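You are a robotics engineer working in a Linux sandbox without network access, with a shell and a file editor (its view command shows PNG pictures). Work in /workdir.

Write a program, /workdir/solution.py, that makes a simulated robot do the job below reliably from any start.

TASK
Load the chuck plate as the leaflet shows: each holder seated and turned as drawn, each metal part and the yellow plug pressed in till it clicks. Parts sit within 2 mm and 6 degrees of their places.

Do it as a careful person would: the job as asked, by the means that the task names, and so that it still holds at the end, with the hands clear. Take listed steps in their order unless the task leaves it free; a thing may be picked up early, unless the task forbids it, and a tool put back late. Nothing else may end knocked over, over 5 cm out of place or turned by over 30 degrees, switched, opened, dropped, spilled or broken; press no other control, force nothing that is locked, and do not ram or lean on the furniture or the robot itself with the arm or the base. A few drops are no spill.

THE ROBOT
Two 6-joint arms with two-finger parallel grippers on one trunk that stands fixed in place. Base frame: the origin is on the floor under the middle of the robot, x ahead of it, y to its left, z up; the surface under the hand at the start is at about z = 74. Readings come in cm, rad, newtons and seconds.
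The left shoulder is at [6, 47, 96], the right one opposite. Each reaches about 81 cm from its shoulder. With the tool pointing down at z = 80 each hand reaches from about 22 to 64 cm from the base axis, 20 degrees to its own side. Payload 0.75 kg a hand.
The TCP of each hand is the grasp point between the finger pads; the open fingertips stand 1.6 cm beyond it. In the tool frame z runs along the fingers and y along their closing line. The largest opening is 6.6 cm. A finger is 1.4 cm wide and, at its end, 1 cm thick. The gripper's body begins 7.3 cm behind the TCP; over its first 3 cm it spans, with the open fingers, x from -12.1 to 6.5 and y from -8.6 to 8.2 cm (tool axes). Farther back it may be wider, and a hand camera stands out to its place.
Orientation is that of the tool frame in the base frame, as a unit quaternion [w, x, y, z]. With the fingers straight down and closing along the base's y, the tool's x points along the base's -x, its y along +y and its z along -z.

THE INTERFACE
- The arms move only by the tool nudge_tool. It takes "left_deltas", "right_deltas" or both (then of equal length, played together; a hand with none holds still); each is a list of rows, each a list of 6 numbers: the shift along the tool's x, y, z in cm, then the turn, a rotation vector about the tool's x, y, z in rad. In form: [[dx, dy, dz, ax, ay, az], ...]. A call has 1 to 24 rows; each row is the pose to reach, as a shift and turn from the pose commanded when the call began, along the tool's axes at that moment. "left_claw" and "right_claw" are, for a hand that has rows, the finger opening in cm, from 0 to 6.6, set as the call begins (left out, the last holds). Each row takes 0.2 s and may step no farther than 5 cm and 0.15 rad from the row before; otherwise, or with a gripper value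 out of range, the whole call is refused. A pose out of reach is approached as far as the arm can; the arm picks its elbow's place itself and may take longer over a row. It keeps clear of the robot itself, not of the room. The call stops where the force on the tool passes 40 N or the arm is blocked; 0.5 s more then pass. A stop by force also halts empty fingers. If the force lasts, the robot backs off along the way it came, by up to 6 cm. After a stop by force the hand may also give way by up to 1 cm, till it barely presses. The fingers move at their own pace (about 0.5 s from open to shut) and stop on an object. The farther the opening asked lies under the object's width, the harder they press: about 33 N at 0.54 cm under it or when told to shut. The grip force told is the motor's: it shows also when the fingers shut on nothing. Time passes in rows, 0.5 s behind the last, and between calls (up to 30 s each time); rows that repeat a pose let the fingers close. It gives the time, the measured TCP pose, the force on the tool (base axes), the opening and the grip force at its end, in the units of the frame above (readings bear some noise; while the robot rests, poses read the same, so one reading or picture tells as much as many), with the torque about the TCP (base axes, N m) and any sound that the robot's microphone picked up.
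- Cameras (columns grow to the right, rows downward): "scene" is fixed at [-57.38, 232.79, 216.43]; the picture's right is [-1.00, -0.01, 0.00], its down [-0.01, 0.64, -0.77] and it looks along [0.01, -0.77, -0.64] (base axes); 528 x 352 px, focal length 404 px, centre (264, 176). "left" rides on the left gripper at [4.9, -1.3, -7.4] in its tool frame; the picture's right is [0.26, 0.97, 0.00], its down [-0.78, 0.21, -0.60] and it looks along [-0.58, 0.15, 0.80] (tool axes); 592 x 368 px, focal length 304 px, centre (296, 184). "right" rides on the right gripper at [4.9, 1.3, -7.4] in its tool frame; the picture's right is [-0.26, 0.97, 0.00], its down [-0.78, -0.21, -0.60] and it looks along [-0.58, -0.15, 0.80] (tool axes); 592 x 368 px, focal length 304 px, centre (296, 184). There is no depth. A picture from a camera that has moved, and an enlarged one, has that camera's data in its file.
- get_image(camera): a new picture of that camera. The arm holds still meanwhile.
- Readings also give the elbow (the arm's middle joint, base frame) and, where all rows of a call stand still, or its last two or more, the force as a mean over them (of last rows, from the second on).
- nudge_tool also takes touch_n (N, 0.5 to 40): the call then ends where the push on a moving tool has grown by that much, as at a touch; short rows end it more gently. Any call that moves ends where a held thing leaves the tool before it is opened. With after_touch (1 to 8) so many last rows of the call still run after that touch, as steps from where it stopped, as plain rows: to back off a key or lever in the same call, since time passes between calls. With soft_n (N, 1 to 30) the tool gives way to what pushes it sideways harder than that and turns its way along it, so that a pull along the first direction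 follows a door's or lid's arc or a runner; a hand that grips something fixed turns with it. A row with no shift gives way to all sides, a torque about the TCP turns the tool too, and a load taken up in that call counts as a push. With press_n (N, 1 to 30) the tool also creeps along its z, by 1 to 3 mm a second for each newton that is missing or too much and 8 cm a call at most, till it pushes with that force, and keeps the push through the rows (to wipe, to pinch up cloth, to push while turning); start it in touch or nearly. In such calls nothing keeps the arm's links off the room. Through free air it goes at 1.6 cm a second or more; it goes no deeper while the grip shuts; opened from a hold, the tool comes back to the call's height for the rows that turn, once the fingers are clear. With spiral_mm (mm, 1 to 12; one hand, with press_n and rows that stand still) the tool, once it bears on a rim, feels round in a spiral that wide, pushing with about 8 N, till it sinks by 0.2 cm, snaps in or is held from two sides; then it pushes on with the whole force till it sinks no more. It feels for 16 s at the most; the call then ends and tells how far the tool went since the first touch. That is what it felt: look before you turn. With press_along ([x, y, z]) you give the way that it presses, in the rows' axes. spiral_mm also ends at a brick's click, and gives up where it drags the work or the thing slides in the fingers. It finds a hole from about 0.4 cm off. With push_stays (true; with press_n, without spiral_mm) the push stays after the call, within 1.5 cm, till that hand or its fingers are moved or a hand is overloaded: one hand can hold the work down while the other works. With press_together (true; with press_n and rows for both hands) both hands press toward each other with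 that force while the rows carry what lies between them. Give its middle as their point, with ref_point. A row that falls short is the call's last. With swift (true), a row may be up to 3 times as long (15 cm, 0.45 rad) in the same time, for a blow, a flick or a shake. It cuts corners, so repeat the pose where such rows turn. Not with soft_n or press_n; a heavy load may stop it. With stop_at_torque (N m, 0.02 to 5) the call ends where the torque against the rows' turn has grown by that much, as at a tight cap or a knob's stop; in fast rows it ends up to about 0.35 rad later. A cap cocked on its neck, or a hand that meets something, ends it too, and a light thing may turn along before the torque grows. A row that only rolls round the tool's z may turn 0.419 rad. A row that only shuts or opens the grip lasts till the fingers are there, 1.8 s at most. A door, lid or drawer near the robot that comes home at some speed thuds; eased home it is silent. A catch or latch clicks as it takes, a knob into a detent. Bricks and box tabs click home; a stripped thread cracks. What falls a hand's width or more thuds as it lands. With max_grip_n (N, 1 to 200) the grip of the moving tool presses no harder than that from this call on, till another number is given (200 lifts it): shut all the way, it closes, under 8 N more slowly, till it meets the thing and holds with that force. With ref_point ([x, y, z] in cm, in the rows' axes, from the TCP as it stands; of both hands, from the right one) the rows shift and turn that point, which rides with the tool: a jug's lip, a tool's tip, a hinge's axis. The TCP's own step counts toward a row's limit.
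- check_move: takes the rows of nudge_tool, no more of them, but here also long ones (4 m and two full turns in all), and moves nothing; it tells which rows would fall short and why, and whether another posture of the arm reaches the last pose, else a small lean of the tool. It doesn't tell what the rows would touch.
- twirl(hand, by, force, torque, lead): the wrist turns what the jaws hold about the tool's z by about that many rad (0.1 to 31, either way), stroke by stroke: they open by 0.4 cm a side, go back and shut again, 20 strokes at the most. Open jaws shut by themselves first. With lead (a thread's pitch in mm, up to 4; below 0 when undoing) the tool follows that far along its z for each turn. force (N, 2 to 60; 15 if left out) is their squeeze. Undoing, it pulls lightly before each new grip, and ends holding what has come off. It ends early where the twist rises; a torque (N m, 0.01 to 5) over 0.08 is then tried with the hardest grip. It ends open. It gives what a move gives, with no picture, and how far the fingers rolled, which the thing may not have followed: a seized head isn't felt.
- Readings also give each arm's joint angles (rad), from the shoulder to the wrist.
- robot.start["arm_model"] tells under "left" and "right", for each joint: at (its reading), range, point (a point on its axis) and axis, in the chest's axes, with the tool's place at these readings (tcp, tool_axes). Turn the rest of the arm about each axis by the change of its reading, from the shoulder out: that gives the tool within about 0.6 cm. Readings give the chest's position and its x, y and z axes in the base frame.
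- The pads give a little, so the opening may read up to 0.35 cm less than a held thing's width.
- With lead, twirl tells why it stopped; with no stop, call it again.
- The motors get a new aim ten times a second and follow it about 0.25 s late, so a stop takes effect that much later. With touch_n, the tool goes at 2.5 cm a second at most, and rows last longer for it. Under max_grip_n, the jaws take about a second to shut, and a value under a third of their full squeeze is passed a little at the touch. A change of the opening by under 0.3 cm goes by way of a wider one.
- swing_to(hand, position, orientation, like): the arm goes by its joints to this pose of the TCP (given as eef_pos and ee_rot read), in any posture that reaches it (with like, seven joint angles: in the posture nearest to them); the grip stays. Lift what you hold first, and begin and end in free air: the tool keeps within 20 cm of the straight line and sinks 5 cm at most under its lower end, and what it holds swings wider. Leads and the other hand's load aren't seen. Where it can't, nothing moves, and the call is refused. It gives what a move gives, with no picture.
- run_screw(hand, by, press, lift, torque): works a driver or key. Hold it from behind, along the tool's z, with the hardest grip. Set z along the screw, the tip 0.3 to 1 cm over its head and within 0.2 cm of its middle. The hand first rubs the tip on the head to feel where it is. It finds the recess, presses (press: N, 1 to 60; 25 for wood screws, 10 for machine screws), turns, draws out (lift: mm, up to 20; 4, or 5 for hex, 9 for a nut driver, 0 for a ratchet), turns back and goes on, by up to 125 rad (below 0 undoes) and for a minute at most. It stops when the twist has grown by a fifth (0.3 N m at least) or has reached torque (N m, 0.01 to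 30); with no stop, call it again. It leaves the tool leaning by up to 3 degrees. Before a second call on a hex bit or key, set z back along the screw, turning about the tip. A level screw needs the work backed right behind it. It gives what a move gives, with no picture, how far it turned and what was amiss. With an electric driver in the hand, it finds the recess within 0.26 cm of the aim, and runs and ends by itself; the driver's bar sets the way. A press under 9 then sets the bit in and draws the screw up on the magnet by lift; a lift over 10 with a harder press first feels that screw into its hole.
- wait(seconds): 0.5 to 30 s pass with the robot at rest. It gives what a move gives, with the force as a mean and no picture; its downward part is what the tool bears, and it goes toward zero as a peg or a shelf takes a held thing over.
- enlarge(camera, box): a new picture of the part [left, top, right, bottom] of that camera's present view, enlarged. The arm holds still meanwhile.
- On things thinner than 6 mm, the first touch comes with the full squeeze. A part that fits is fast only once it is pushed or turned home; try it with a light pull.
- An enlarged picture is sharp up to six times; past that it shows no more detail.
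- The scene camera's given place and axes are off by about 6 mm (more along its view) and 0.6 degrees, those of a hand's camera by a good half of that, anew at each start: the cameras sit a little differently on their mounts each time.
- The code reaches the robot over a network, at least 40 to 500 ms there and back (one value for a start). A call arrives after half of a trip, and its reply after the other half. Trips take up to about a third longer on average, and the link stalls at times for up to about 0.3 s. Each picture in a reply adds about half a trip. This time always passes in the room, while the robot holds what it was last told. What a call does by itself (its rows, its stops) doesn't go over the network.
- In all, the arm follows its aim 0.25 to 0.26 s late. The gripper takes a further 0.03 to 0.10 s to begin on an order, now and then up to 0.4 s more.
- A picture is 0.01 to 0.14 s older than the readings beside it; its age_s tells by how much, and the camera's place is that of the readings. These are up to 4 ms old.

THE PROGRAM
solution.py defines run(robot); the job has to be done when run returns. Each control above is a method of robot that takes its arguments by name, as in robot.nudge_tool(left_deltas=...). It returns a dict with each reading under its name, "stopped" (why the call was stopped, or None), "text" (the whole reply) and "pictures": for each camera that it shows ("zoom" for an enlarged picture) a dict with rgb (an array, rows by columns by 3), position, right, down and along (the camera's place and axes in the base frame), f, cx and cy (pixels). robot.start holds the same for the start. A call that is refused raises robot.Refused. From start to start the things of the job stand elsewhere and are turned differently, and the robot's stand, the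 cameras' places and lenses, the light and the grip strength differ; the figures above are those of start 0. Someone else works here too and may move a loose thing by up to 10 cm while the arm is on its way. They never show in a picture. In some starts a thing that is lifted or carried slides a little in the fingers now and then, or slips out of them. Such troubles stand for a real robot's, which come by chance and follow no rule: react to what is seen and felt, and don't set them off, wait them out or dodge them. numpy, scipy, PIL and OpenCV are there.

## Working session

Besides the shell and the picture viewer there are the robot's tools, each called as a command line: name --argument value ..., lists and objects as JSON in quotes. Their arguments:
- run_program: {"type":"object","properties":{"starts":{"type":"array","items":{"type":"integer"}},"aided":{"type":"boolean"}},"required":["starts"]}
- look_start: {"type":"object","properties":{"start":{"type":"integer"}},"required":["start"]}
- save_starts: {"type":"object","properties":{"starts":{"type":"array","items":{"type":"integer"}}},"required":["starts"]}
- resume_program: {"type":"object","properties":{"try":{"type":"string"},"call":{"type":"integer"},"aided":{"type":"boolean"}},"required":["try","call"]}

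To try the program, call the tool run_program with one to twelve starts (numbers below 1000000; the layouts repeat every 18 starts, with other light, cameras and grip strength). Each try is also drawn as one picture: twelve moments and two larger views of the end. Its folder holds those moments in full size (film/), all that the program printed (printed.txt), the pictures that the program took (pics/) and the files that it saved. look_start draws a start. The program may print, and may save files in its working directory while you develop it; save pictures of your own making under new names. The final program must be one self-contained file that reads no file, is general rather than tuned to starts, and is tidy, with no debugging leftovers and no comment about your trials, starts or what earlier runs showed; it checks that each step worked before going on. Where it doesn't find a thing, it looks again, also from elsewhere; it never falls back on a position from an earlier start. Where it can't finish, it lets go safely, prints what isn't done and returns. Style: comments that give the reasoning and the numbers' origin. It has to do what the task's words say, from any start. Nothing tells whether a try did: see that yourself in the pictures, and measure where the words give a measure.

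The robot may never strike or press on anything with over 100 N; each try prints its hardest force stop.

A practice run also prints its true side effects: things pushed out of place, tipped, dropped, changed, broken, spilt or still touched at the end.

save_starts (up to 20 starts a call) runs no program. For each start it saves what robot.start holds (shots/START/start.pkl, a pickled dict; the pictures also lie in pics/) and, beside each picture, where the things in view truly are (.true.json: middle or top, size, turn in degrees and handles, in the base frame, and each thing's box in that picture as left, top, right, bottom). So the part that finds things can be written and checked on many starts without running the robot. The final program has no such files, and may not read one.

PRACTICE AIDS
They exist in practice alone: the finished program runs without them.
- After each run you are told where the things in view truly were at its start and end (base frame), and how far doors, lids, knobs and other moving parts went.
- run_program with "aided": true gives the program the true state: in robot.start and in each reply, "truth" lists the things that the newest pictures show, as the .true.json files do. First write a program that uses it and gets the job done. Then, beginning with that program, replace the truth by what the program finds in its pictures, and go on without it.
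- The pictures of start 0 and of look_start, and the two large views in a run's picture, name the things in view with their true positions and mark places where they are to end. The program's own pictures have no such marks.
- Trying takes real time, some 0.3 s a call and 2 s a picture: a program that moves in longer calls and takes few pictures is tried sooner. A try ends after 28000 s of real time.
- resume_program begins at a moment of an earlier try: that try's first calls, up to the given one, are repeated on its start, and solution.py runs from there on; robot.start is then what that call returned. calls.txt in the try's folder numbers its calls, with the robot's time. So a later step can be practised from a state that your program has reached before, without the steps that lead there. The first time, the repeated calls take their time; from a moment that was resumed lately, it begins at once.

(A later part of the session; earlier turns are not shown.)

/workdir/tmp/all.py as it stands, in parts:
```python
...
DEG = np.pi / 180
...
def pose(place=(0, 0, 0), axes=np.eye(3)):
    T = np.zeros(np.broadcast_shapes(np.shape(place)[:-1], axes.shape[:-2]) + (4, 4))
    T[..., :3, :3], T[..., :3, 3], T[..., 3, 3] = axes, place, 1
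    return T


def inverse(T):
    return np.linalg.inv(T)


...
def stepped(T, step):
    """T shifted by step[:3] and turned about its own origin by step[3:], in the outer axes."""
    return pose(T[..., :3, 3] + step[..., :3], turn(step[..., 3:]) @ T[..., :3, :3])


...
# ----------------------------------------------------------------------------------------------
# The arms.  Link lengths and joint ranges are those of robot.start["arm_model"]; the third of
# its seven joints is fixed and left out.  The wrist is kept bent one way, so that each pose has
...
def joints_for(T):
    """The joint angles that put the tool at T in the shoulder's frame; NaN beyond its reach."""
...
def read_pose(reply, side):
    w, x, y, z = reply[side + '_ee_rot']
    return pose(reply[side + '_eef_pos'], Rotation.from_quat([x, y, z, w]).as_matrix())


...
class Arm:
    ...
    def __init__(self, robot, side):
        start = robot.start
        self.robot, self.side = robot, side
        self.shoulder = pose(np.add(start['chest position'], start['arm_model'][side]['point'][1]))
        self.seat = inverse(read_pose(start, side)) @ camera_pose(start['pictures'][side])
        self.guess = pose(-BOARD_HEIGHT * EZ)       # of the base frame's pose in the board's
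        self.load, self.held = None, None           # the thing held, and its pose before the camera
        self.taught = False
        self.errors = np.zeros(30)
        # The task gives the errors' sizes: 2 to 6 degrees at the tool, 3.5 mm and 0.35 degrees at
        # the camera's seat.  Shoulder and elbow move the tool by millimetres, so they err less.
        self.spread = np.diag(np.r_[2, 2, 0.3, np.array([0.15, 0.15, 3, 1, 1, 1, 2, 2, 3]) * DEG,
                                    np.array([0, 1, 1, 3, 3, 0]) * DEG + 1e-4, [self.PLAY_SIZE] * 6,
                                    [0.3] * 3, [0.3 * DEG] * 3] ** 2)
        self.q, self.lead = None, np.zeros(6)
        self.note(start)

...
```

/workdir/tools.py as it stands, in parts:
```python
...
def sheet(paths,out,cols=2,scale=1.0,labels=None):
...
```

```bash
cd /workdir; cat build.sh dev/log.py dev/y0.py dev/y3.py dev/y2.py dev/prod.py dev/p1.py dev/p4.py dev/data.py tools.py
```

```text
#!/bin/bash
# usage: build.sh [extra files appended]  -> solution.py
cat src/*.py "$@" > solution.py


import pickle, time, os
LOG=[]; PICS=[]; FLOG=open('trace.txt','w',buffering=1)
np.set_printoptions(precision=2,suppress=True,linewidth=200)
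def fmt(a):
    if isinstance(a,np.ndarray) and a.shape==(6,): return '[%.2f %.2f %.2f|%.1f %.1f %.1f]'%(*a[:3],*(a[3:]/DEG))
    if isinstance(a,(float,np.floating)): return '%.2f'%a
    return str(a)
def NOTE(*a): print('#%d'%len(LOG),*map(fmt,a),file=FLOG)
class Tap:
    """wraps the robot, logging everything"""
    def __init__(s,robot,start=None): s.r=robot; s.start=start or robot.start; s.Refused=robot.Refused
    def __getattr__(s,name):
        f=getattr(s.r,name)
        def g(**k):
            r=f(**k); LOG.append((name,k,{a:b for a,b in r.items() if a!='pictures'})); s.last=r
            extra={a:b for a,b in k.items() if 'deltas' not in a}
            if name=='nudge_tool':
                side='left' if 'left_deltas' in k else 'right'
                other=[l for l in r['text'].split('\n') if not l.startswith(('left_','right_','chest','clock','left joints','right joints','stops so far'))]
                if other or set(extra)-{side+'_claw'}: NOTE('  nudge',extra,'t%.0f'%r['clock'],'F',r[side+'_contact_force'],'w',r[side+'_gripper_width'],' '.join(other)[:400])
            return r
        return g
def dump(extra=None): pickle.dump((LOG,extra),open('log.pkl','wb'))
def shotdata(s): return dict(pose=s.pose,cov=s.covariance,pics=[dict(rgb=p.rgb,f=p.focal,cx=p.centre[0]+.5,cy=p.centre[1]+.5) for p in s.pictures],fingers=[T for _,T in s.fingers],others=[T for _,T in s.others],reg=getattr(s,'registered',True))
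def draw(tag,shot,bodies):
    for n,p in enumerate(shot.pictures):
        im=np.ascontiguousarray((255*(p.rgb[:,:,::-1]/255.)**0.8).astype(np.uint8)); keep=shot.fingers; shot.fingers=keep[:2]
        for b,c in zip(bodies,itertools.cycle([(0,0,255),(0,255,0),(255,0,255),(255,255,0),(0,255,255),(255,128,0)])):
            some=shot.edges(b,screens_of([o for o in bodies if o is not b]))
            for u,v in p.project(carry(inverse(shot.pose)@b.pose,b.shape.points[some])):
                if 0<=u<im.shape[1]-1 and 0<=v<im.shape[0]-1: im[int(v+.5),int(u+.5)]=c
        shot.fingers=keep; cv2.imwrite('v%03d_%s%d.jpg'%(len(LOG),tag,n),cv2.rotate(im,cv2.ROTATE_180),[cv2.IMWRITE_JPEG_QUALITY,95])
ARMKEYS='guess errors spread lead q read opening force held taught'.split()
def checkpoint(cell,name):
    NOTE('CHECKPOINT',name)
    pickle.dump(dict(start=cell.robot.start,calls=len(LOG),arms=[({k:getattr(a,k) for k in ARMKEYS},a.load and cell.things.index(a.load)) for a in cell.arms],leaflet=cell.leaflet and cell.leaflet.pose,things=[(b.kind.name,b.pose) for b in cell.things]),open(f'cp_{name}.pkl','wb'))
def restore(robot,path):
    D=pickle.load(open(path,'rb')); cell=Cell(Tap(robot,D['start'])); KN={k.name:k for k in KINDS}; LOG.extend([None]*D['calls'])
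    cell.things=[Body(KN[n].shape,p,KN[n]) for n,p in D['things']]; cell.leaflet=Body(leaflet_shape(),D['leaflet']); cell.surveyed=True
    for a,(d,l) in zip(cell.arms,D['arms']): a.__dict__.update(d); a.load=None if l is None else cell.things[l]
    return cell
def stocktake(cell):
    shots=[cell.find_board()]
    cell.survey(grid(np.arange(-10,36,4.0),np.arange(-48,42,4.0),[2.0]),shots,12)
    S=Search(shots,[cell.board]); cell.leaflet=S.leaflet(leaflet_shape()); S.know(cell.leaflet)
    cell.things=S.things([k for k in KINDS for _ in range(k.count)],grid(np.arange(-12,37.),np.arange(-50,42.),[0])); cell.surveyed=True
    NOTE('found',[(b.kind.name,b.pose[:3,3].round(1)) for b in cell.things]); checkpoint(cell,'survey')
def see(cell,arm,tag,focus=None):
    s=cell.look(arm,focus); return s
def pick(cell,arm,thing,G,width):
    op=opening_for(width); NOTE('PICK',thing.kind.name,arm.side,width,'lean',np.arccos(-(thing.pose@G)[2,2])/DEG)
    cell.travel(cell.other(arm),PARKED)
    cell.travel(arm,arm.posture_for(drawn_back(thing.pose@G,BACK_OFF)),claw=op)
    for back in (3.5,0,0):
        s=cell.look(arm); cell.refit(thing,[s],doubt(.15,1)); draw('pick',s,[thing,cell.board]); NOTE('tool err',step_between(pose(),inverse(thing.pose@G)@arm.tool))
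        cell.glide(arm,drawn_back(thing.pose@G,back),pace=.8)
    arm.nudge(arm.posture[None],3,claw=0); NOTE('closed',arm.opening)
    arm.load=thing; arm.held=inverse(arm.tool@arm.eye)@thing.pose
    cell.glide(arm,raised(arm.tool,LIFT),pace=.8); NOTE('lifted',arm.opening,arm.force)
    s=cell.look(arm); draw('lift',s,[thing,cell.board]); NOTE('in hand',step_between(inverse(G),arm.in_hand))
def watch(cell,arm,site):
    other=cell.other(arm); pts=carry(site,box(2.5,2.5,(-4,3)))
    _,q=cell.viewpoint(other,pts,(25,45),steepness=(10,45),keep_off=arm.parts()); cell.travel(other,q); return other,pts
def hover(cell,arm,site,h):
    cell.travel(arm,arm.posture_for(raised(site,LIFT+.5)@inverse(arm.in_hand)))
    cell.look(arm)
    for k in range(3):
        cell.glide(arm,raised(site,h)@inverse(arm.in_hand),pace=.8); s=cell.look(arm); NOTE('hover err',step_between(raised(site,h),arm.load.pose))
    draw('hover',s,[arm.load]+cell.standing())
def measure(cell,arm,site,tag):
    other=cell.other(arm); pts=carry(site,box(2.5,2.5,(-5,4))); s=cell.shoot(other); cell.enlarge(other,s,pts); th=arm.load
    s.others=s.others+[(th.shape.solids,th.pose)]; cell.register(other,s); s.others.pop()
    b=Body(th.shape,arm.tool@arm.in_hand,th.kind); cell.refit(b,[s],doubt(.2,1)); NOTE('WATCH',tag,step_between(site,b.pose),'own',step_between(site,arm.tool@arm.in_hand),'eye',unit(s.pose[:3,3]-site[:3,3]))
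    draw('w'+tag,s,[b]+[o for o in cell.standing() if o is not th])
def release(cell,arm,site,width):
    arm.nudge(arm.posture[None],3,claw=opening_for(width)); th=arm.load; th.pose=site; arm.load=None
    cell.glide(arm,drawn_back(arm.tool,BACK_OFF),pace=.8); s=cell.look(arm); cell.refit(th,[s],doubt(.1,1)); NOTE('RESTS',step_between(site,th.pose)); draw('rest',s,cell.standing())
class Rig:
    def __init__(s,robot,arm): s.r=robot; s.a=arm; s.cmd=arm.q+arm.lead; s.out=[]
    def path(s,qs,tag='',show=True,**k):
        qs=np.array(qs); T=links(np.vstack([s.cmd,qs]))[6]; q0=s.a.q
        r=s.r.nudge_tool(**{s.a.side+'_deltas':step_between(pose(),inverse(T[0])@T[1:]).tolist()},**k); d=qs[-1]-s.cmd; s.cmd=qs[-1].copy(); s.a.note(r); s.F=about(EZ,-s.a.q[0])@r[s.a.side+'_contact_force']
        s.moved=(s.a.q-q0)/DEG; s.lag=(s.cmd-s.a.q)/DEG; s.stop=bool(r['stopped'])
        if show: print(tag,'d',(d[[1,2]]/DEG).round(1),len(qs),'mv',s.moved[[1,2]].round(1),'lag',s.lag[[1,2,4]].round(1),'q',s.a.q[1:3],'F',s.F[[0,2]].round(0),'STOP' if s.stop else '',file=FLOG)
        if s.stop: s.cmd=s.a.q.copy()
        return r
    def by(s,d,n,tag='',show=True,**k): return s.path(s.cmd+np.outer(np.arange(1,n+1)/n,np.array([0,d[0],d[1],0,d[2] if len(d)>2 else 0,0])*DEG),tag,show,**k)
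    def to(s,q,n=16,tag='to',show=True): return s.path(s.cmd+np.outer(eased(n),q-s.cmd),tag,show)
def weigh(g,tag):
    Fs=[]
    for k in range(3):
        for s in (-1,1): g.by([3*s,3*s,-6*s],6,show=False); r=g.r.wait(seconds=.5); Fs.append(about(EZ,-g.a.q[0])@r[g.a.side+'_contact_force'])
    Fs=np.array(Fs); print('WEIGH',tag,'up',Fs[0::2].mean(0),'down',Fs[1::2].mean(0),'mean',Fs.mean(0),'lag',g.lag,file=FLOG)
def run(robot):
    cell=restore(robot,'/workdir/runs/011_start1/cp_survey.pkl'); L,R=cell.arms; P=np.array([.3,0,1.57,0,1.57,0])
    cell.travel(L,PARKED); cell.travel(R,P); weigh(Rig(robot,R),'empty')
    for kind in (COMB,PUNCH,SLIT_BLOCK):
        th=[b for b in cell.things if b.kind is kind][0]; home=th.pose.copy(); p=Plan(cell,th,[home],direct=True); k=np.argmin(np.where(p.tested[0],p.costs[0],np.inf)[len(kind.grasps):])
        pick(cell,R,th,kind.grasps[k],kind.widths[k]); cell.travel(R,P); checkpoint(cell,kind.name[-4:]); g=Rig(robot,R); weigh(g,kind.name)
        for w in (1.57,.9):
            for q2 in np.arange(.45,1.06,.07):
                g.to(np.array([.3,q2,1.5-q2,0,w,0]),12,show=False); tot=0
                for n in range(4):
                    g.by([-1,-.5],2,show=False); tot+=g.moved[1]
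                    if g.stop or tot<-1: break
                print(kind.name,'w',w,'q',R.q[[1,2,4]],'lever %.3f r %.1f'%(levers(R.q)[1],norm(links(R.q)[6][:2,3])),'steps',n+1,'moved %.1f lag %.1f'%(tot,g.lag[1]),g.F,g.stop,file=FLOG)
                if tot>-.5: break
            g.by([1,6,20],12,'escape'); g.to(P,20)
        R.lead[:]=0; hover(cell,R,home,1); cell.glide(R,raised(home,-.2)@inverse(R.in_hand),pace=.4); release(cell,R,home,kind.widths[k])
import glob,os,sys,pickle,time
os.environ.setdefault('OMP_NUM_THREADS','1')
sys.path.insert(0,'/workdir')
exec(compile(''.join(open(f).read() for f in sorted(glob.glob('/workdir/src/*.py'))),'/workdir/tmp/all.py','exec'))
open('/workdir/tmp/all.py','w').write(''.join(open(f).read() for f in sorted(glob.glob('/workdir/src/*.py'))))
from tools import sheet,loadpics
np.set_printoptions(precision=3,suppress=True,linewidth=200)
exec(open('dev/prod.py').read()); exec(open('dev/data.py').read())
KN={k.name:k for k in KINDS}
def mkcell(k):
    L,X=pickle.load(open(f'/workdir/runs/{RUNS.get(k,"010")}_start{k}/log.pkl','rb'))
    class R: start=X['start']
    cell=Cell(R); F,Lp,P=pickle.load(open(f'tmp/found{k}.pkl','rb'))
    for a,(g,e,s) in zip(cell.arms,X['arms']): a.guess,a.errors,a.spread=g,e,s
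    cell.leaflet=Body(leaflet_shape(),Lp); cell.things=[Body(KN[n].shape,p,KN[n]) for n,p in F]; cell.surveyed=True
    return cell
def descr(th,p):
    at=th.pose; out=[]
    for a,g,to in p.legs:
        l=[np.arccos(-(T@th.kind.grasps[g])[2,2])/DEG for T in (at,to)]; at=to
        out.append('%s w%.1f %.0f>%.0f@%.0f,%.0f,%.0f%s'%(a.side[0],th.kind.widths[g],*l,*to[:3,3],'' if to[2,2]>.9 else 'L'))
    return '%s %.1f [%s]'%(th.kind.name[-4:],p.cost,'; '.join(out))
if __name__=='__main__':
  for k in map(int,sys.argv[1:]):
    cell=mkcell(k); t=time.time(); H=[b for b in cell.things if b.kind is HOLDER]; C=[1,2,4]; out=[]
    while H:
        PL={(h,c):Plan(cell,h,alike(HOLDER,holder_goal(c)),direct=True) for h in H for c in C}
        perm=min((list(zip(H,p)) for p in itertools.permutations(C)),key=lambda ps:sum(min(PL[x].cost,14) for x in ps))
        h,c=min(perm,key=lambda x:PL[x].cost); out.append(descr(h,Plan(cell,h,alike(HOLDER,holder_goal(c))))); h.pose=holder_goal(c); H.remove(h); C.remove(c)
    for c in (2,4,1):
        kind=LOADING[c][0]; th=[b for b in cell.things if b.kind is kind][0]; g=part_goal(kind,holder_goal(c))
        out.append(descr(th,Plan(cell,th,alike(kind,g)))); th.pose=g
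    th=[b for b in cell.things if b.kind is PLUG][0]
    out.append(descr(th,Plan(cell,th,alike(PLUG,pose(CHUCKS[3]+.32*EZ)))))
    print(k,'t%.0f'%(time.time()-t),' '.join(out),flush=True)
__name__='x'; exec(open('dev/p1.py').read())
JOINTS_LOW[2]=0.38; JOINTS_LOW[4]=0.12
rng=np.random.default_rng(0)
BODY={HOLDER:box(2.48,2.48,(0.12,4.98)),COMB:box(PART_X,PART_Y,3.3),PUNCH:box(PART_X,PART_Y,(-3.8,.98)),SLIT_BLOCK:box(PART_X,PART_Y,5.1)}
CASES=[(6,27.6,2.2),(7,24.3,6.4),(10,26.5,-11.5),(12,25.4,-6.6),(14,27.3,12.3),(16,26,-4.8),(16,28.3,14.4),(16,28.6,5.4),(17,10,6.2)]
def trial(cell,th,axis,mis):
    obs=cell.obstacles(cell.arms[0],[th],False)[0:1]+cell.obstacles(cell.arms[0],[th],False)[2:]; res=[]
    if axis=='spigot': lo,hi=np.array([-.3,0,-4.7]),np.array([.3,0,-1.2]); op=3.4
    else:
        lo,hi=BODY[th.kind].min(0)+.6,BODY[th.kind].max(0)-.6; op=OPEN if (hi-lo)[axis]>2 else 5.2; lo[axis]=hi[axis]=(lo+hi)[axis]/2
    def ev(arm,u):
        P=lo+(hi-lo)*u[:,:3].clip(0,1); m=(2*u[:,3:5].clip(0,1)-1)*mis*DEG; m=m/np.maximum(1,norm(m)/(mis*DEG+1e-9))[:,None]
        if axis=='spigot': S=about(EZ,7*u[:,5]); P=(S@P[...,None])[...,0]; A=S
        else: A=[about(EZ,np.pi/2),np.eye(3),about(EX,np.pi/2)][axis]@about(EZ,np.pi*(u[:,5]>.5))
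        tools=th.pose@drawn_back(pose(P,A@about(EY,7*u[:,6])@turn(np.insert(m,1,0,axis=1))),PAD); q=arm.posture_for(tools)
        w=norm(carry(inverse(arm.mount()),drawn_back(tools,HAND)[:,:3,3])); lee=np.where(w>60.3,60.3-w,np.minimum(20*leeway(q),9))+1
        k=np.argsort(-lee)[:500]; k=k[(tools[k,2,2]<0)]; M=np.full((len(u),4),-9.); 
        fing=np.vstack([carry(f,FINGER_SKIN) for f in finger_frames(op)]); f,r=carry(tools[k],fing),carry(tools[k],PALM_SKIN)
        M[k]=np.c_[lee[k],gaps(f,obs)*2.5,gaps(r,obs),gaps(np.concatenate([f,r],1),screens_of([th]))*3.5]
        return M,tools,P
    for arm in cell.arms:
        if norm(th.pose[:3,3]-arm.mount()[:3,3])>82: continue
        u=rng.uniform(0,1,(2000,7))
        for s in (.1,.1,.05,.05,.03,.02,.01,.01,.005):
            M,tools,P=ev(arm,u); o=np.argsort(-M.min(1))[:25]; j=o[0]; best=(M[j].min(),'%s %.1f %s ln%.0f P%s'%(arm.side[0],M[j].min(),M[j].round(1),np.arccos(-tools[j,2,2])/DEG,P[j].round(1)))
            u=np.vstack([u[o],u[o][rng.integers(25,size=475)]+rng.normal(0,s,(475,7))*[3,3,3,3,3,1,1]])
        res.append(best)
    return max(res)
for k,x,y in CASES[int(sys.argv[1])::2]:
    cell=mkcell(k); th=min(cell.things,key=lambda b:norm(b.pose[:2,3]-[x,y])); cell.things=[b for b in cell.things if b is th or b.kind is not HOLDER]
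    print(k,th.kind.name,x,y)
    for axis in (0,1,2,'spigot'):
        if axis=='spigot' and th.kind is not HOLDER: continue
        for mis in (0,15,30):
            r=trial(cell,th,axis,mis)
            if r[0]>.3: print('   ',axis,mis,r[1],flush=True)
            if r[0]>1.2: break
# offline access to the survey data
RUNS={0:'006',1:'006',2:'007',5:'008',10:'008',16:'008'}
NAMES={'sprung holder':'holder','slit block':'slit block','brass comb':'comb','dovetail punch':'punch','blanking plug':'plug','chuck plate leaflet':'leaflet'}
def mkshot(d):
    s=Shot.__new__(Shot); s.pictures=[Picture(p) for p in d['pics']]; s.pose=d['pose']; s.covariance=d['cov']; s.maps={}
    s.fingers=[(FINGER_SOLIDS,T) for T in d['fingers']]
    s.others=[(S,T) for S,T in zip((PALM_SOLIDS,FOREARM_SOLIDS,FINGER_SOLIDS,FINGER_SOLIDS),d['others'])]; s.registered=d['reg']
    return s
def truths(lists):
    out=[]; P=None
    for L in lists:
        for t in L or []:
            if t['name']=='chuck plate': P=np.array([*t['centre'][:2],75])
    for L in lists:
        for t in L or []:
            if t['name'] in NAMES and not any(n==NAMES[t['name']] and norm(c-(np.array(t['centre'])-P))<1 for n,c,_,_ in out): out.append((NAMES[t['name']],np.array(t['centre'])-P,t['yaw'],t['tilt']))
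    return out,P
def survey_data(k):
    L,X=pickle.load(open(f'/workdir/runs/{RUNS.get(k,"010")}_start{k}/log.pkl','rb'))
    return [mkshot(d) for d in X['shots']],*truths(X['truth']),X
def overlay(shot,bodies,pic=0,scale=1,screens=()):
    p=shot.pictures[pic]; im=cv2.resize(np.ascontiguousarray((255*(p.rgb[:,:,::-1]/255.)**0.8).astype(np.uint8)),None,fx=scale,fy=scale,interpolation=cv2.INTER_CUBIC)
    for b,c in zip(bodies,itertools.cycle([(0,0,255),(0,255,0),(255,0,255),(255,255,0),(0,255,255),(255,128,0)])):
        some=shot.edges(b,list(screens)+screens_of([o for o in bodies if o is not b]))
        for u,v in (p.project(carry(inverse(shot.pose)@b.pose,b.shape.points[some]))+.5)*scale-.5:
            if 0<=u<im.shape[1]-1 and 0<=v<im.shape[0]-1: im[int(v+.5),int(u+.5)]=c
    return cv2.rotate(im,cv2.ROTATE_180)
import cv2, numpy as np, json, sys
def sheet(paths,out,cols=2,scale=1.0,labels=None):
    ims=[cv2.imread(p) if isinstance(p,str) else p for p in paths]
    ims=[cv2.resize(i,None,fx=scale,fy=scale,interpolation=cv2.INTER_CUBIC if scale>1 else cv2.INTER_AREA) for i in ims]
    h=max(i.shape[0] for i in ims); w=max(i.shape[1] for i in ims)
    rows=(len(ims)+cols-1)//cols
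    S=np.zeros((rows*h,cols*w,3),np.uint8)
    for k,i in enumerate(ims):
        r,c=divmod(k,cols); S[r*h:r*h+i.shape[0],c*w:c*w+i.shape[1]]=i
        lab=labels[k] if labels else (paths[k].split('/')[-1] if isinstance(paths[k],str) else str(k))
        cv2.putText(S,lab,(c*w+4,r*h+14),cv2.FONT_HERSHEY_SIMPLEX,0.45,(0,255,255),1)
    cv2.imwrite(out,S)
import pickle
def loadpics(run):
    L=pickle.load(open(f'runs/{run}/log.pkl','rb')); out=[]
    for e in L:
        if e[0]=='pic':
            r=e[2]; p=dict(list(r['pictures'].values())[0]); p['tag']=e[1]; p['state']=r.get('state'); p['side']=r.get('side'); p['truth']=r.get('truth'); out.append(p)
    return out
def bgr(p,flip=True):
    i=np.ascontiguousarray(p['rgb'][:,:,::-1])
    return cv2.rotate(i,cv2.ROTATE_180) if flip else i
def show(ps,out,cols=3,scale=1.0,flip=True):
    sheet([bgr(p,flip) for p in ps],out,cols,scale,[p['tag'] for p in ps])
def camT(p):
    T=np.eye(4); R=np.array([p['right'],p['down'],p['along']]).T; u,_,v=np.linalg.svd(R); T[:3,:3]=u@v; T[:3,3]=p['position']; return T
def rectify(p,T,O,U,V,ur,vr,res=40,grid=1):
    us=np.arange(ur[0],ur[1],1/res); vs=np.arange(vr[0],vr[1],1/res)
    uu,vv=np.meshgrid(us,vs); X=np.array(O)+uu[...,None]*np.array(U)+vv[...,None]*np.array(V)
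    C=(X-T[:3,3])@T[:3,:3]
    mx=(p['f']*C[...,0]/C[...,2]+p['cx']-0.5).astype(np.float32); my=(p['f']*C[...,1]/C[...,2]+p['cy']-0.5).astype(np.float32)
    im=cv2.remap(bgr(p,False),mx,my,cv2.INTER_CUBIC)
    im=(255*(im/255.)**0.75).astype(np.uint8)
    if grid:
        for a in np.arange(np.ceil(ur[0]/grid)*grid,ur[1],grid):
            x=int(round((a-ur[0])*res)); cv2.putText(im,'%g'%a,(x-6,12),0,0.35,(0,255,255),1)
            for b in np.arange(np.ceil(vr[0]/grid)*grid,vr[1],grid):
                y=int(round((b-vr[0])*res)); cv2.drawMarker(im,(x,y),(0,0,255),cv2.MARKER_CROSS,5,1); cv2.putText(im,'%g'%b,(1,y+3),0,0.35,(0,255,255),1)
    return im
def ticks(p,scale=2,step=50):
    im=cv2.resize(bgr(p,False),None,fx=scale,fy=scale,interpolation=cv2.INTER_CUBIC)
    im=(255*(im/255.)**0.75).astype(np.uint8)
    for x in range(0,592,step):
        cv2.putText(im,str(x),(x*scale,12),0,0.4,(0,255,255),1)
        for y in range(0,368,step):
            cv2.drawMarker(im,(x*scale,y*scale),(0,0,255),cv2.MARKER_CROSS,7,1); cv2.putText(im,str(y),(0,y*scale+4),0,0.4,(0,255,255),1)
    return im
def plot(series,w=900,h=220,title='',xlim=None,ylim=None):
    """series: list of (x,y,style) style '-' or '.'"""
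    im=np.full((h,w,3),255,np.uint8); X=np.concatenate([s[0] for s in series]); Y=np.concatenate([s[1] for s in series])
    x0,x1=xlim or (np.nanmin(X),np.nanmax(X)); y0,y1=ylim or (np.nanmin(Y),np.nanmax(Y)); x1+=1e-9; y1+=1e-9
    f=lambda x,y:(int(40+(x-x0)/(x1-x0)*(w-50)),int(h-18-(y-y0)/(y1-y0)*(h-28)))
    def tk(a,b):
        s=10**np.floor(np.log10((b-a)/3)); s*=1 if (b-a)/s<8 else 2 if (b-a)/s<16 else 5; return np.arange(np.ceil(a/s)*s,b,s)
    for y in tk(y0,y1): cv2.line(im,f(x0,y),f(x1,y),(215,)*3 if abs(y)>1e-9 else (120,)*3); cv2.putText(im,'%.3g'%round(y,6),(0,f(x0,y)[1]+4),0,0.35,(0,0,0))
    for x in tk(x0,x1): cv2.line(im,f(x,y0),f(x,y1),(215,)*3); cv2.putText(im,'%.3g'%round(x,6),(f(x,y0)[0]-8,h-4),0,0.35,(0,0,0))
    for (x,y,st),c in zip(series,[(200,0,0),(0,0,220),(0,150,0),(150,0,150),(0,150,200),(0,0,0)]*3):
        P=[f(a,b) for a,b in zip(x,y) if np.isfinite(a+b)]
        for p in P: cv2.circle(im,p,2,c,-1)
        if st=='-':
            for a,b in zip(P,P[1:]): cv2.line(im,a,b,c)
    cv2.putText(im,title,(50,14),0,0.45,(0,0,0)); return im
```

View /workdir/start0/pics/000_scene.png

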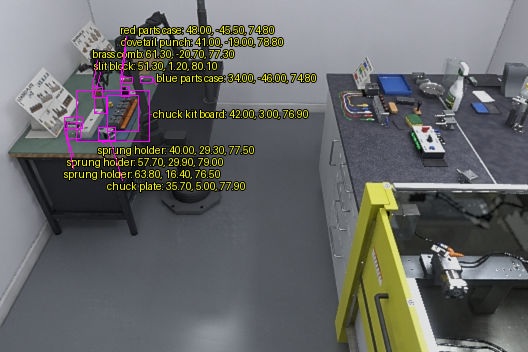

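```bash
cd /workdir; ls runs/014_start1 | head -50; ls runs/014_start1/film; cat runs/014_start1/printed.txt | tail -20; tail -30 runs/014_start1/trace.txt | cut -c1-400; cat dev/y1.py
```

```text
calls.txt
cp_part.pkl
film
film.png
log.pkl
pics
printed.txt
solution.py
trace.txt
v084_pick0.jpg
v086_pick0.jpg
v088_pick0.jpg
v092_lift0.jpg
v102_hover0.jpg
v105_whover0.jpg
v105_whover1.jpg
v109_in0.jpg
v111_wpress0.jpg
v111_wpress1.jpg
v114_rest0.jpg
00_0s.png
01_20s.png
02_47s.png
03_58s.png
04_72s.png
05_95s.png
06_110s.png
07_137s.png
08_185s.png
09_210s.png
10_249s.png
11_281s.png
#96 refit dovetail punch 0 0.99 31.54 [0.00 0.01 -0.00|-0.1 0.0 -0.2]
#96 reg right 0 1.00 77.37 [0.06 0.00 0.04|0.1 0.1 0.1]
#98 refit dovetail punch 0 0.98 32.07 [-0.01 -0.02 -0.00|-0.2 0.0 0.6]
#98 reg right 0 0.98 78.69 [0.07 -0.02 0.01|0.0 0.1 0.1]
#98 hover err [0.20 -0.00 0.04|-0.1 -0.1 0.3]
#100 refit dovetail punch 0 0.99 31.67 [0.01 0.02 0.00|0.2 -0.0 -0.3]
#100 reg right 0 0.97 75.98 [0.04 -0.01 0.00|0.0 0.1 0.0]
#100 hover err [0.12 0.11 -0.20|0.5 -0.0 -0.4]
#102 refit dovetail punch 0 0.99 31.54 [0.00 0.00 -0.00|0.0 0.0 -0.3]
#102 reg right 0 0.98 72.91 [0.02 0.01 0.03|0.0 0.1 0.0]
#102 hover err [-0.00 -0.00 -0.30|0.0 0.0 -0.4]
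#105 reg left 0 0.86 309.29 [-0.18 0.05 -0.12|-0.2 -0.3 0.0]
#105 refit dovetail punch 0 0.98 33.14 [-0.06 -0.20 0.05|0.9 -0.7 0.1]
#105 WATCH hover [-0.07 -0.21 2.64|0.9 -0.7 -0.3] own [-0.01 -0.01 2.59|0.0 -0.0 -0.4] eye [0.08 0.81 0.59]
#105 CHECKPOINT part
#107 refit dovetail punch 0 0.99 31.54 [0.00 0.00 -0.00|-0.0 -0.0 -0.1]
#107 reg right 0 0.96 72.52 [0.04 -0.01 0.01|0.0 0.0 0.1]
#107 at rim [-0.00 0.11 2.46|0.3 0.1 0.1]
#108   nudge {'press_n': 25, 'spiral_mm': 5, 'press_along': [0.5007908523895302, 0.005182262601675225, 0.8655528096640291]} t276 F [1.9, 4.1, 5.9] w 4.86 the right tool went since the first touch: [0.07, 0.33, -0.15]
#109 refit dovetail punch 0 0.64 31.63 [-0.00 0.00 0.04|1.3 0.4 0.0]
#109 reg right 0 0.98 77.64 [0.02 -0.02 0.04|-0.0 0.0 0.1]
#109 after [0.34 0.98 2.40|4.9 0.3 -3.2]
#111 reg left 0 0.83 298.52 [0.03 -0.14 -0.01|-0.2 -0.3 -0.0]
#111 refit dovetail punch 0 0.95 36.10 [-0.09 -0.20 -0.12|3.0 -0.9 -0.3]
#111 WATCH press [0.24 0.79 2.27|8.0 -0.6 -3.6] own [0.33 0.99 2.38|4.9 0.3 -3.3] eye [0.08 0.8  0.59]
#114 reg right 0 0.99 130.54 [0.02 0.05 0.00|0.0 -0.0 0.1]
#114 refit dovetail punch 0 0.43 28.48 [0.03 0.29 -0.31|-1.5 1.0 0.4]
#114 refit dovetail punch 4 0.46 28.28 [-0.50 0.51 -0.41|4.4 -1.2 -3.2]
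#114 refit dovetail punch 25 0.57 27.61 [-0.42 0.99 -0.65|5.1 -2.6 -3.1]
#114 RESTS [0.00 0.00 0.00|0.0 0.0 0.0]
def run(robot):
    cell=Cell(Tap(robot))
    try:
        stocktake(cell); H=[b for b in cell.things if b.kind is HOLDER]; C=[1,2,4]
        while H:
            PL={(h,c):Plan(cell,h,alike(HOLDER,holder_goal(c)),direct=True) for h in H for c in C}
            perm=min((list(zip(H,p)) for p in itertools.permutations(C)),key=lambda ps:sum(min(PL[x].cost,14) for x in ps))
            h,c=min(perm,key=lambda x:PL[x].cost); H.remove(h); C.remove(c); [(arm,g,site)]=PL[h,c].legs
            pick(cell,arm,h,HOLDER.grasps[g],HOLDER.widths[g]); hover(cell,arm,site,5.2)
            watch(cell,arm,site); measure(cell,arm,site,'hover'); checkpoint(cell,f'hover{c}')
            for z in (3,1,0,-.3):
                cell.glide(arm,raised(site,z)@inverse(arm.in_hand),pace=.5); NOTE('down',z,step_between(site,arm.tool@arm.in_hand),arm.force)
            measure(cell,arm,site,'down'); arm.nudge(arm.posture[None],8,press_n=15); NOTE('pressed',step_between(site,arm.tool@arm.in_hand),arm.force); measure(cell,arm,site,'press')
            release(cell,arm,site,HOLDER.widths[g])
        checkpoint(cell,'holders')
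    finally: dump()
```

```bash
cd /workdir; python3 -c "
from tools import *
sheet(['runs/014_start1/v102_hover0.jpg','runs/014_start1/v105_whover1.jpg','runs/014_start1/v109_in0.jpg','runs/014_start1/v111_wpress1.jpg'],'tmp/s.png',2,1.3)"; cat shots/1/*.true.json 2>/dev/null | head -5; ls shots/1 shots/1/pics
```

```text
shots/1:
pics
start.pkl

shots/1/pics:
000_left.json
000_left.png
000_left.true.json
000_right.json
000_right.png
000_right.true.json
000_scene.json
000_scene.png
000_scene.true.json
```

View /workdir/tmp/s.png

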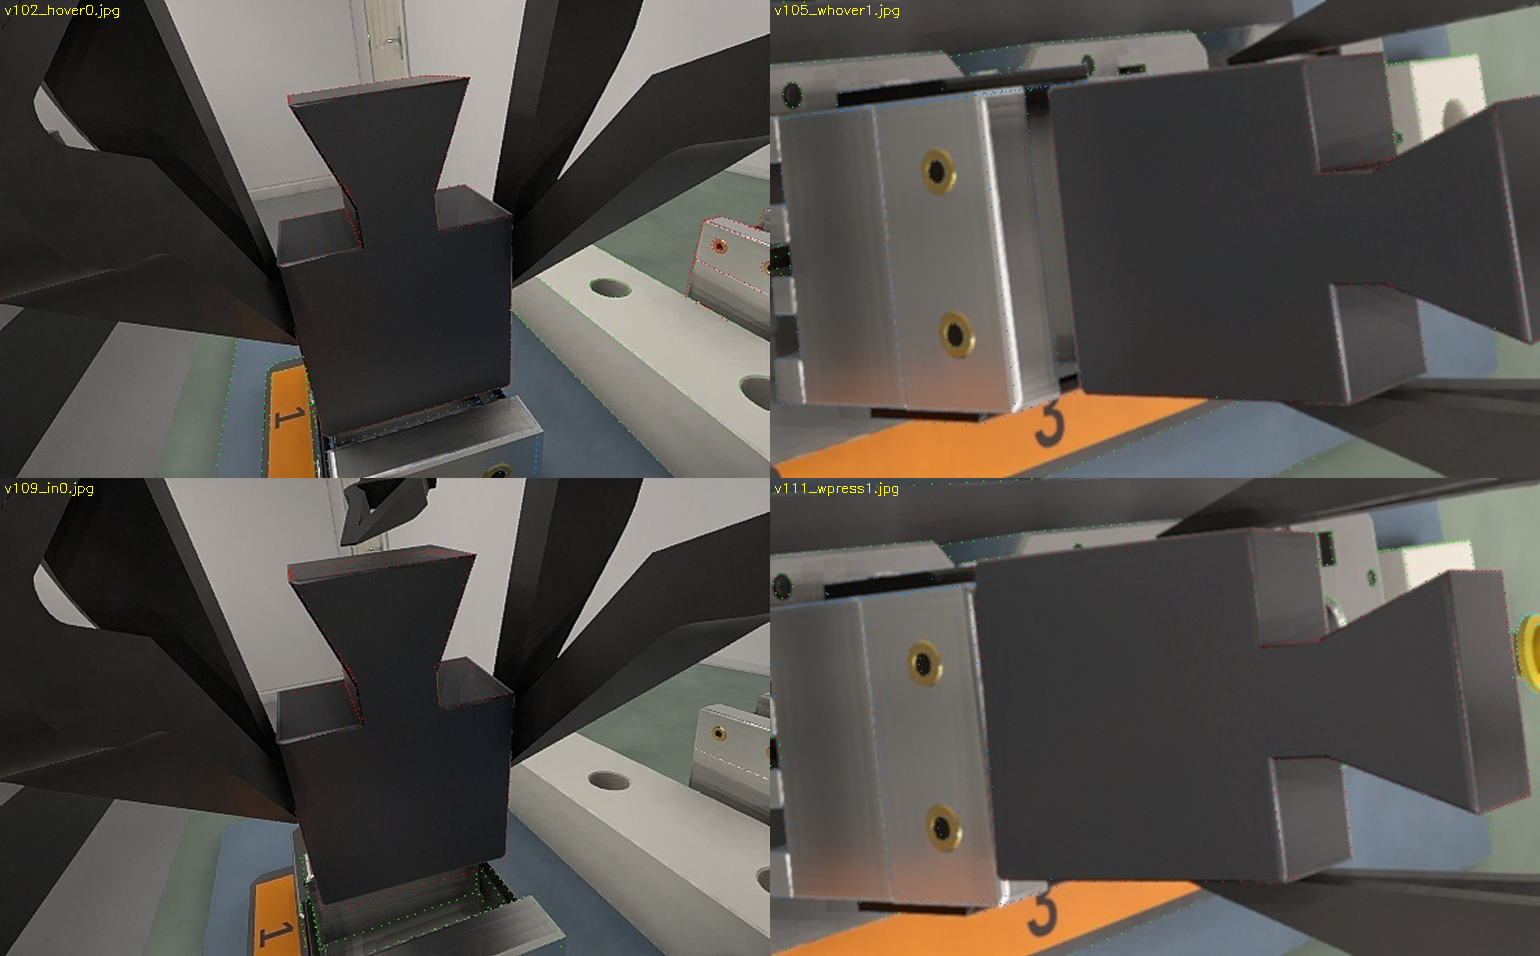

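```bash
cd /workdir; grep -n "PICK\|tool err\|lifted\|in hand\|STOP\|stopped" runs/019_start1/trace.txt | cut -c1-300 | head -30; python3 - <<'E'
import pickle
import glob
print(glob.glob('runs/019_start1/*')[:30])
E
sed -n 44,75p runs/019_start1/calls.txt | cut -c1-260
```

```text
2:#48 PICK brass comb right 2.55 lean 0.56
6:#50 tool err [0.16 -0.37 -4.20|1.2 1.3 -0.3]
9:#52 tool err [0.19 -0.24 -2.16|0.7 0.4 0.1]
12:#54 tool err [0.25 -0.18 1.44|1.1 1.0 -0.0]
14:#57 lifted 2.55 [  6.34   4.3  -13.64]
17:#58 in hand [-0.42 0.07 -1.75|0.7 -1.4 0.5]
30:escape d [1. 6.] 12 mv [0.  0.1] lag [-2.8  4.  17.2] q [0.52 0.98] F [-1. -2.] STOP
31:to d [-29.6  33.8] 20 mv [-0.   5.5] lag [-29.6  28.3  31.3] q [0.52 1.08] F [-17.  -8.] STOP
47:#72 PICK dovetail punch right 4.90 lean 9.91
50:#75 tool err [0.03 -0.12 -6.49|0.4 0.1 0.1]
53:#77 tool err [0.04 -0.06 -3.39|-0.8 -0.5 0.4]
56:#79 tool err [-0.16 -0.21 0.41|-0.5 0.3 -0.3]
58:#82   nudge {} t297 F [3.0, 2.9, -1.7] w 4.89 stopped in row 11 (right hand): the force on the tool passed its limit at 40 N (the readings are from after the stop); the commanded pose is now the measured one
59:#82 lifted 4.89 [ 2.93  2.96 -1.72]
62:#83 in hand [0.02 0.04 -0.03|0.1 0.1 0.0]
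63:#84   nudge {} t299 F [-7.4, -8.0, 0.3] w 4.89 stopped in row 8 (right hand): the force on the tool passed its limit at 40 N (the readings are from after the stop); the commanded pose is now the measured one
['runs/019_start1/film', 'runs/019_start1/v050_pick0.jpg', 'runs/019_start1/v058_lift0.jpg', 'runs/019_start1/calls.txt', 'runs/019_start1/solution.py', 'runs/019_start1/v068_hover0.jpg', 'runs/019_start1/trace.txt', 'runs/019_start1/v083_lift0.jpg', 'runs/019_start1/v075_pick0.jpg', 'runs/019_start1/v054_pick0.jpg', 'runs/019_start1/cp_comb.pkl', 'runs/019_start1/printed.txt', 'runs/019_start1/v072_rest0.jpg', 'runs/019_start1/v077_pick0.jpg', 'runs/019_start1/v052_pick0.jpg', 'runs/019_start1/pics', 'runs/019_start1/v079_pick0.jpg', 'runs/019_start1/film.png']
44 137.1 s get_image
45 141.0 s nudge_tool
46 141.0 s get_image
47 145.0 s nudge_tool
48 148.6 s nudge_tool
49 150.4 s nudge_tool
50 151.4 s wait
51 153.2 s nudge_tool
52 154.2 s wait
53 156.0 s nudge_tool
54 157.1 s wait
55 158.9 s nudge_tool
56 159.9 s wait
57 161.7 s nudge_tool
58 162.8 s wait
59 164.5 s nudge_tool
60 165.6 s wait
61 169.2 s nudge_tool
62 169.2 s get_image
63 171.0 s nudge_tool
64 171.0 s get_image
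65 172.9 s nudge_tool
66 173.0 s get_image
67 174.3 s nudge_tool
68 175.7 s nudge_tool
69 178.6 s nudge_tool
70 178.7 s get_image
71 183.1 s nudge_tool
72 184.8 s nudge_tool
73 185.9 s wait
74 187.6 s nudge_tool
75 188.7 s wait
```

```bash
cd /workdir; ls runs/*/log.pkl | tr '\n' ' '; cat > dev/o1.py <<'E'
exec(open('dev/prod.py').read())
def replay(run):
    L,X=pickle.load(open(f'runs/{run}/log.pkl','rb'))
    start=X['start'] if X else pickle.load(open(f'runs/{run}/cp_survey.pkl','rb'))['start']
    out={}
    for side in ('left','right'):
        sh=pose(np.add(start['chest position'], start['arm_model'][side]['point'][1]))
        C=read_pose(start,side); q=joints_for(inverse(sh)@C); rec=[]
        for n,e in enumerate(L):
            if e is None: continue
            name,k,r=e[:3]
            if name=='nudge_tool' and side+'_deltas' in k:
                rows=np.array(k[side+'_deltas']); Cs=C@stepped(pose(),rows); c0=joints_for(inverse(sh)@C); cs=joints_for(inverse(sh)@Cs); C=Cs[-1]
                q1=joints_for(inverse(sh)@read_pose(r,side))
                if r['stopped'] or 'press_n' in k: C=read_pose(r,side)
                rec.append(dict(n=n,c0=c0,cs=cs,q0=q,q=q1,stop=bool(r['stopped']) or 'press_n' in k,w=r[side+'_gripper_width'],F=np.array(r[side+'_contact_force']))); q=q1
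        out[side]=rec
    return out
if __name__=='__main__':
    R=replay(sys.argv[1])
    for e in R[sys.argv[2]]:
        print(e['n'],'w%.1f'%e['w'],'q',e['q'].round(2),'mv',((e['q']-e['q0'])/DEG).round(1),'lag',((e['cs'][-1]-e['q'])/DEG).round(2),'S'*e['stop'])
E
python3 dev/o1.py 011_start1 right; python3 dev/o1.py 011_start1 left | head -30
```

```text
runs/003_start0/log.pkl runs/004_start0/log.pkl runs/005_start0/log.pkl runs/006_start0/log.pkl runs/006_start1/log.pkl runs/007_start2/log.pkl runs/008_start10/log.pkl runs/008_start16/log.pkl runs/008_start5/log.pkl runs/009_start9/log.pkl runs/010_start11/log.pkl runs/010_start12/log.pkl runs/010_start13/log.pkl runs/010_start14/log.pkl runs/010_start15/log.pkl runs/010_start17/log.pkl runs/010_start3/log.pkl runs/010_start4/log.pkl runs/010_start6/log.pkl runs/010_start7/log.pkl runs/010_start8/log.pkl runs/010_start9/log.pkl runs/011_start1/log.pkl runs/014_start1/log.pkl 0 w6.6 q [-0.01 -0.35  1.85  0.01  1.6  -0.01] mv [-50.6 -27.2  33.2   0.6  -8.6 -50.4] lag [ 0.24 -0.71  0.3  -0.71 -0.29  0.33] 
28 w6.6 q [ 0.37 -0.39  2.15  0.07  1.35 -1.02] mv [ 21.5  -2.8  17.1   3.6 -14.4 -57.7] lag [ 0.41  0.02 -0.06 -0.36  0.01  0.15] 
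30 w6.6 q [ 0.29 -0.23  1.97  0.23  1.28 -0.17] mv [ -4.6   9.5 -10.1   9.2  -4.3  48.3] lag [ 0.26  0.57 -0.61 -0.39 -0.53  0.82] 
31 w6.6 q [0.14 0.13 1.59 0.55 1.11 1.54] mv [ -8.5  20.4 -21.8  18.1  -9.3  98.3] lag [-0.13  0.09 -0.08 -0.14 -0.37  0.17] 
32 w6.6 q [0.06 0.3  1.41 0.72 1.04 2.39] mv [ -4.6   9.7 -10.4   9.5  -4.1  48.4] lag [ 0.14 -0.14 -0.02 -0.35 -0.5   0.31] 
34 w6.6 q [0.3  0.28 1.48 0.48 1.04 1.57] mv [ 13.9  -1.    3.8 -13.4  -0.2 -47.1] lag [ 0.23 -1.17  0.45 -0.43 -0.39 -0.32] 
35 w6.6 q [0.75 0.23 1.62 0.05 1.03 0.01] mv [ 25.7  -2.8   8.2 -24.6  -0.7 -89.3] lag [ 0.49 -1.35  1.02 -0.61 -0.45  0.18] 
36 w6.6 q [ 0.98  0.21  1.71 -0.17  1.02 -0.74] mv [ 13.3  -1.6   4.9 -12.8  -0.5 -42.6] lag [ 0.09 -0.61  0.13  0.12 -0.16 -0.57] 
38 w6.6 q [ 0.73 -0.12  2.01  0.14  0.98 -0.18] mv [-14.4 -18.4  17.5  17.8  -2.   31.8] lag [-0.27 -0.9   0.47  0.43 -0.3   0.  ] 
39 w6.6 q [ 0.46 -0.45  2.32  0.47  0.95  0.38] mv [-15.4 -19.   17.7  19.1  -1.8  32. ] lag [ 0.31 -0.07  0.06 -0.74 -0.06  0.87] 
41 w6.6 q [ 0.62  0.07  1.78  0.37  0.97 -0.65] mv [  8.9  29.7 -31.   -6.    1.  -58.6] lag [ 0.11  0.31 -0.39 -0.43 -0.08 -0.09] 
42 w6.6 q [ 0.77  0.59  1.21  0.26  0.99 -1.67] mv [  8.7  29.9 -32.4  -6.4   1.1 -58.9] lag [ 0.09  0.07  0.35  0.21 -0.66 -0.44] 
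44 w6.6 q [ 1.11  0.85  0.77 -0.4   1.05 -1.13] mv [ 19.3  14.6 -25.2 -37.8   3.6  31. ] lag [ 0.23  0.14 -0.31 -0.18 -0.34  0.63] 
46 w6.6 q [ 0.52  0.22  1.35 -0.16  1.31 -0.56] mv [-33.7 -36.2  33.   14.1  15.1  33. ] lag [ 0.21 -1.34  0.87 -0.17  0.11  0.41] 
47 w6.6 q [-0.02 -0.36  1.86  0.06  1.59 -0.05] mv [-30.8 -33.   29.6  12.4  15.9  29.2] lag [ 0.65 -0.61  0.25 -0.72  0.14  1.02] 
67 w6.6 q [ 0.58  0.39  1.54  0.83  1.2  -0.52] mv [ 34.5  43.1 -18.4  44.4 -22.8 -27. ] lag [ 0.06  0.13  0.02  0.56 -0.33 -0.73] 
82 w6.6 q [-0.01 -0.36  1.88  0.06  1.57 -0.04] mv [-34.  -42.9  19.1 -44.2  21.7  27.3] lag [ 0.31 -0.5   0.12 -0.93  0.12  0.68] 
1 w6.6 q [-0.2   0.17  1.26 -0.03  1.76 -0.2 ] mv [-53.1   7.8 -10.8  -1.8   4.2 -53.3] lag [ 0.19  0.38 -1.4  -0.76  0.8   0.03] 
2 w6.6 q [-1.03  0.3   1.05 -0.06  1.85 -1.05] mv [-47.9   7.1 -12.   -1.7   5.2 -48.4] lag [ 0.39 -0.1  -1.59 -1.07  0.6   0.3 ] 
4 w6.6 q [-0.53  0.16  1.71 -0.91  1.2  -1.1 ] mv [ 28.6  -7.9  38.  -48.5 -37.   -3.1] lag [ 0.37 -1.54  0.22 -1.64  0.09  0.33] 
5 w6.6 q [-0.06  0.    2.36 -1.74  0.6  -1.13] mv [ 27.   -9.2  36.9 -47.4 -34.6  -1.4] lag [ 0.09 -0.5   0.16 -0.39  0.3  -0.46] 
7 w6.6 q [-0.47  0.22  1.93 -1.27  0.76 -0.7 ] mv [-23.6  12.8 -24.7  26.6   9.5  24.8] lag [-0.43 -0.46 -0.55 -0.71  0.22  0.09] 
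8 w6.6 q [-0.86  0.42  1.52 -0.84  0.9  -0.31] mv [-22.1  11.2 -23.1  24.8   7.8  22. ] lag [-0.06 -0.7  -0.77 -0.89  0.5   0.31] 
10 w6.6 q [-0.66  0.52  1.21 -0.54  1.13 -1.17] mv [ 11.3   5.4 -17.8  17.3  13.3 -48.9] lag [ 0.23 -0.26 -0.81 -1.05  0.16  0.09] 
11 w6.6 q [-0.46  0.61  0.88 -0.25  1.37 -2.02] mv [ 11.3   5.2 -18.8  16.7  13.4 -48.9] lag [ 0.53 -0.87  0.46 -0.98 -0.41  0.13] 
13 w6.6 q [-0.64  0.88  0.65 -1.01  1.24 -1.3 ] mv [ -9.9  15.8 -13.1 -43.7  -7.5  41.4] lag [-0.1  -0.76  0.68 -1.57 -0.45  0.48] 
14 w6.6 q [-0.64  0.99  0.7  -1.02  1.1  -1.28] mv [ 0.   6.5  2.5 -0.5 -7.5  1. ] lag [-0.19 -0.11 -0.82 -1.25 -0.03 -0.41] 
16 w6.6 q [-0.64  0.76  0.71 -1.02  1.34 -1.28] mv [ -0.1 -13.7   0.8   0.   13.8   0.1] lag [ 0.44 -2.01 -0.91 -1.43  0.61 -0.18] 
17 w6.6 q [ 0.26  0.3   1.55 -0.82  1.91 -0.2 ] mv [ 51.4 -26.2  47.8  11.   32.2  61.6] lag [ 0.42 -1.04  0.52 -0.6   0.44  0.62] 
18 w6.6 q [ 0.26  0.41  1.55 -0.82  1.79 -0.2 ] mv [ 0.   6.2  0.3  0.3 -7.  -0.1] lag [-0.05  0.37 -0.07 -0.63 -0.15  0.39] 
20 w6.6 q [ 0.26  0.29  1.55 -0.82  1.9  -0.2 ] mv [ 0.1 -6.8  0.1  0.1  6.5  0.4] lag [ 0.2  -1.08  0.06 -0.84  0.76  0.29] 
21 w6.6 q [ 0.02  0.34  1.39 -0.62  1.73  0.45] mv [-13.5   2.9  -9.1  11.4  -9.5  37.2] lag [ 0.17  0.19 -0.46 -0.6  -0.15  0.66] 
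22 w6.6 q [-0.41  0.45  1.09 -0.23  1.4   1.65] mv [-24.6   6.2 -17.3  22.  -18.9  68.7] lag [ 0.43 -0.28 -0.42 -1.22 -0.14  0.49] 
23 w6.6 q [-0.61  0.49  0.96 -0.06  1.24  2.24] mv [-11.7   2.4  -7.7   9.7  -9.2  33.8] lag [ 0.24 -0.64 -0.89 -0.84  0.08  0.4 ] 
24 w6.6 q [-0.61  0.75  0.95 -0.06  1.    2.25] mv [  0.1  15.   -0.6   0.  -13.8   0.3] lag [ 0.03 -0.24 -0.75 -1.   -0.31 -0.07] 
26 w6.6 q [-0.3   0.2   1.4   0.01  1.27  1.11] mv [ 17.4 -31.6  26.2   4.3  15.5 -65.1] lag [ 0.37 -1.44  0.1  -0.98  0.44 -0.21] 
27 w6.6 q [-0.   -0.36  1.86  0.08  1.58 -0.05] mv [ 17.2 -31.9  25.9   3.9  17.5 -66.2] lag [ 0.82 -0.43 -0.14 -0.64  0.38  0.34] 
48 w6.6 q [-0.37  0.69  1.17  0.11  1.09 -0.09] mv [-20.8  59.9 -39.1   1.8 -27.8  -2.5] lag [-0.   -0.47 -0.11 -0.97 -0.45  0.32] 
50 w6.6 q [-0.36  0.73  1.18  0.1   1.04 -0.09] mv [ 0.2  2.4  0.2 -0.5 -2.8  0.1] lag [ 0.02 -0.39 -0.16 -1.04 -0.78  0.46] 
52 w6.6 q [-0.36  0.8   1.15  0.11  0.98 -0.09] mv [ 0.   4.4 -1.4  0.4 -3.4 -0.1] lag [-0.08 -0.63  0.21 -1.23 -0.87  0.43] 
54 w6.6 q [-0.36  0.8   1.16  0.1   0.98 -0.09] mv [-0.  -0.5  0.3 -0.5  0.   0.1] lag [-0.22 -1.97  0.16 -0.99 -0.1   0.06] 
55 w5.0 q [-0.36  0.79  1.16  0.1   0.98 -0.09] mv [-0. -0.  0.  0.  0. -0.] lag [ 0.   -1.06  0.22 -1.07 -0.41  0.3 ] 
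56 w5.0 q [-0.36  0.73  1.1   0.1   1.13 -0.08] mv [-0.  -3.6 -3.5  0.   8.2  0.2] lag [ 0.09 -2.56 -0.56 -1.01 -0.03  0.07] 
58 w5.0 q [-0.37  0.62  1.1   0.1   1.24 -0.08] mv [-0.  -6.7  0.2 -0.1  6.5  0.2] lag [ 0.21 -2.81 -0.22 -0.85  0.25  0.02] 
59 w5.0 q [-1.    0.44  1.5   0.29  1.09 -1.09] mv [-36.5  -9.9  23.1  10.7  -8.7 -58. ] lag [-0.3  -2.71 -0.11 -0.61 -0.22 -0.35] 
61 w5.0 q [-1.    0.45  1.53  0.26  1.05 -1.09] mv [ 0.2  0.2  1.4 -1.2 -2.3 -0. ] lag [ 0.07 -0.63 -0.39 -1.17 -0.25  0.31] 
63 w5.0 q [-1.    0.46  1.53  0.26  1.05 -1.09] mv [ 0.1  0.5 -0.  -0.4 -0.   0.2] lag [ 0.13 -0.71 -1.13 -1.32 -0.34  0.82] 
```

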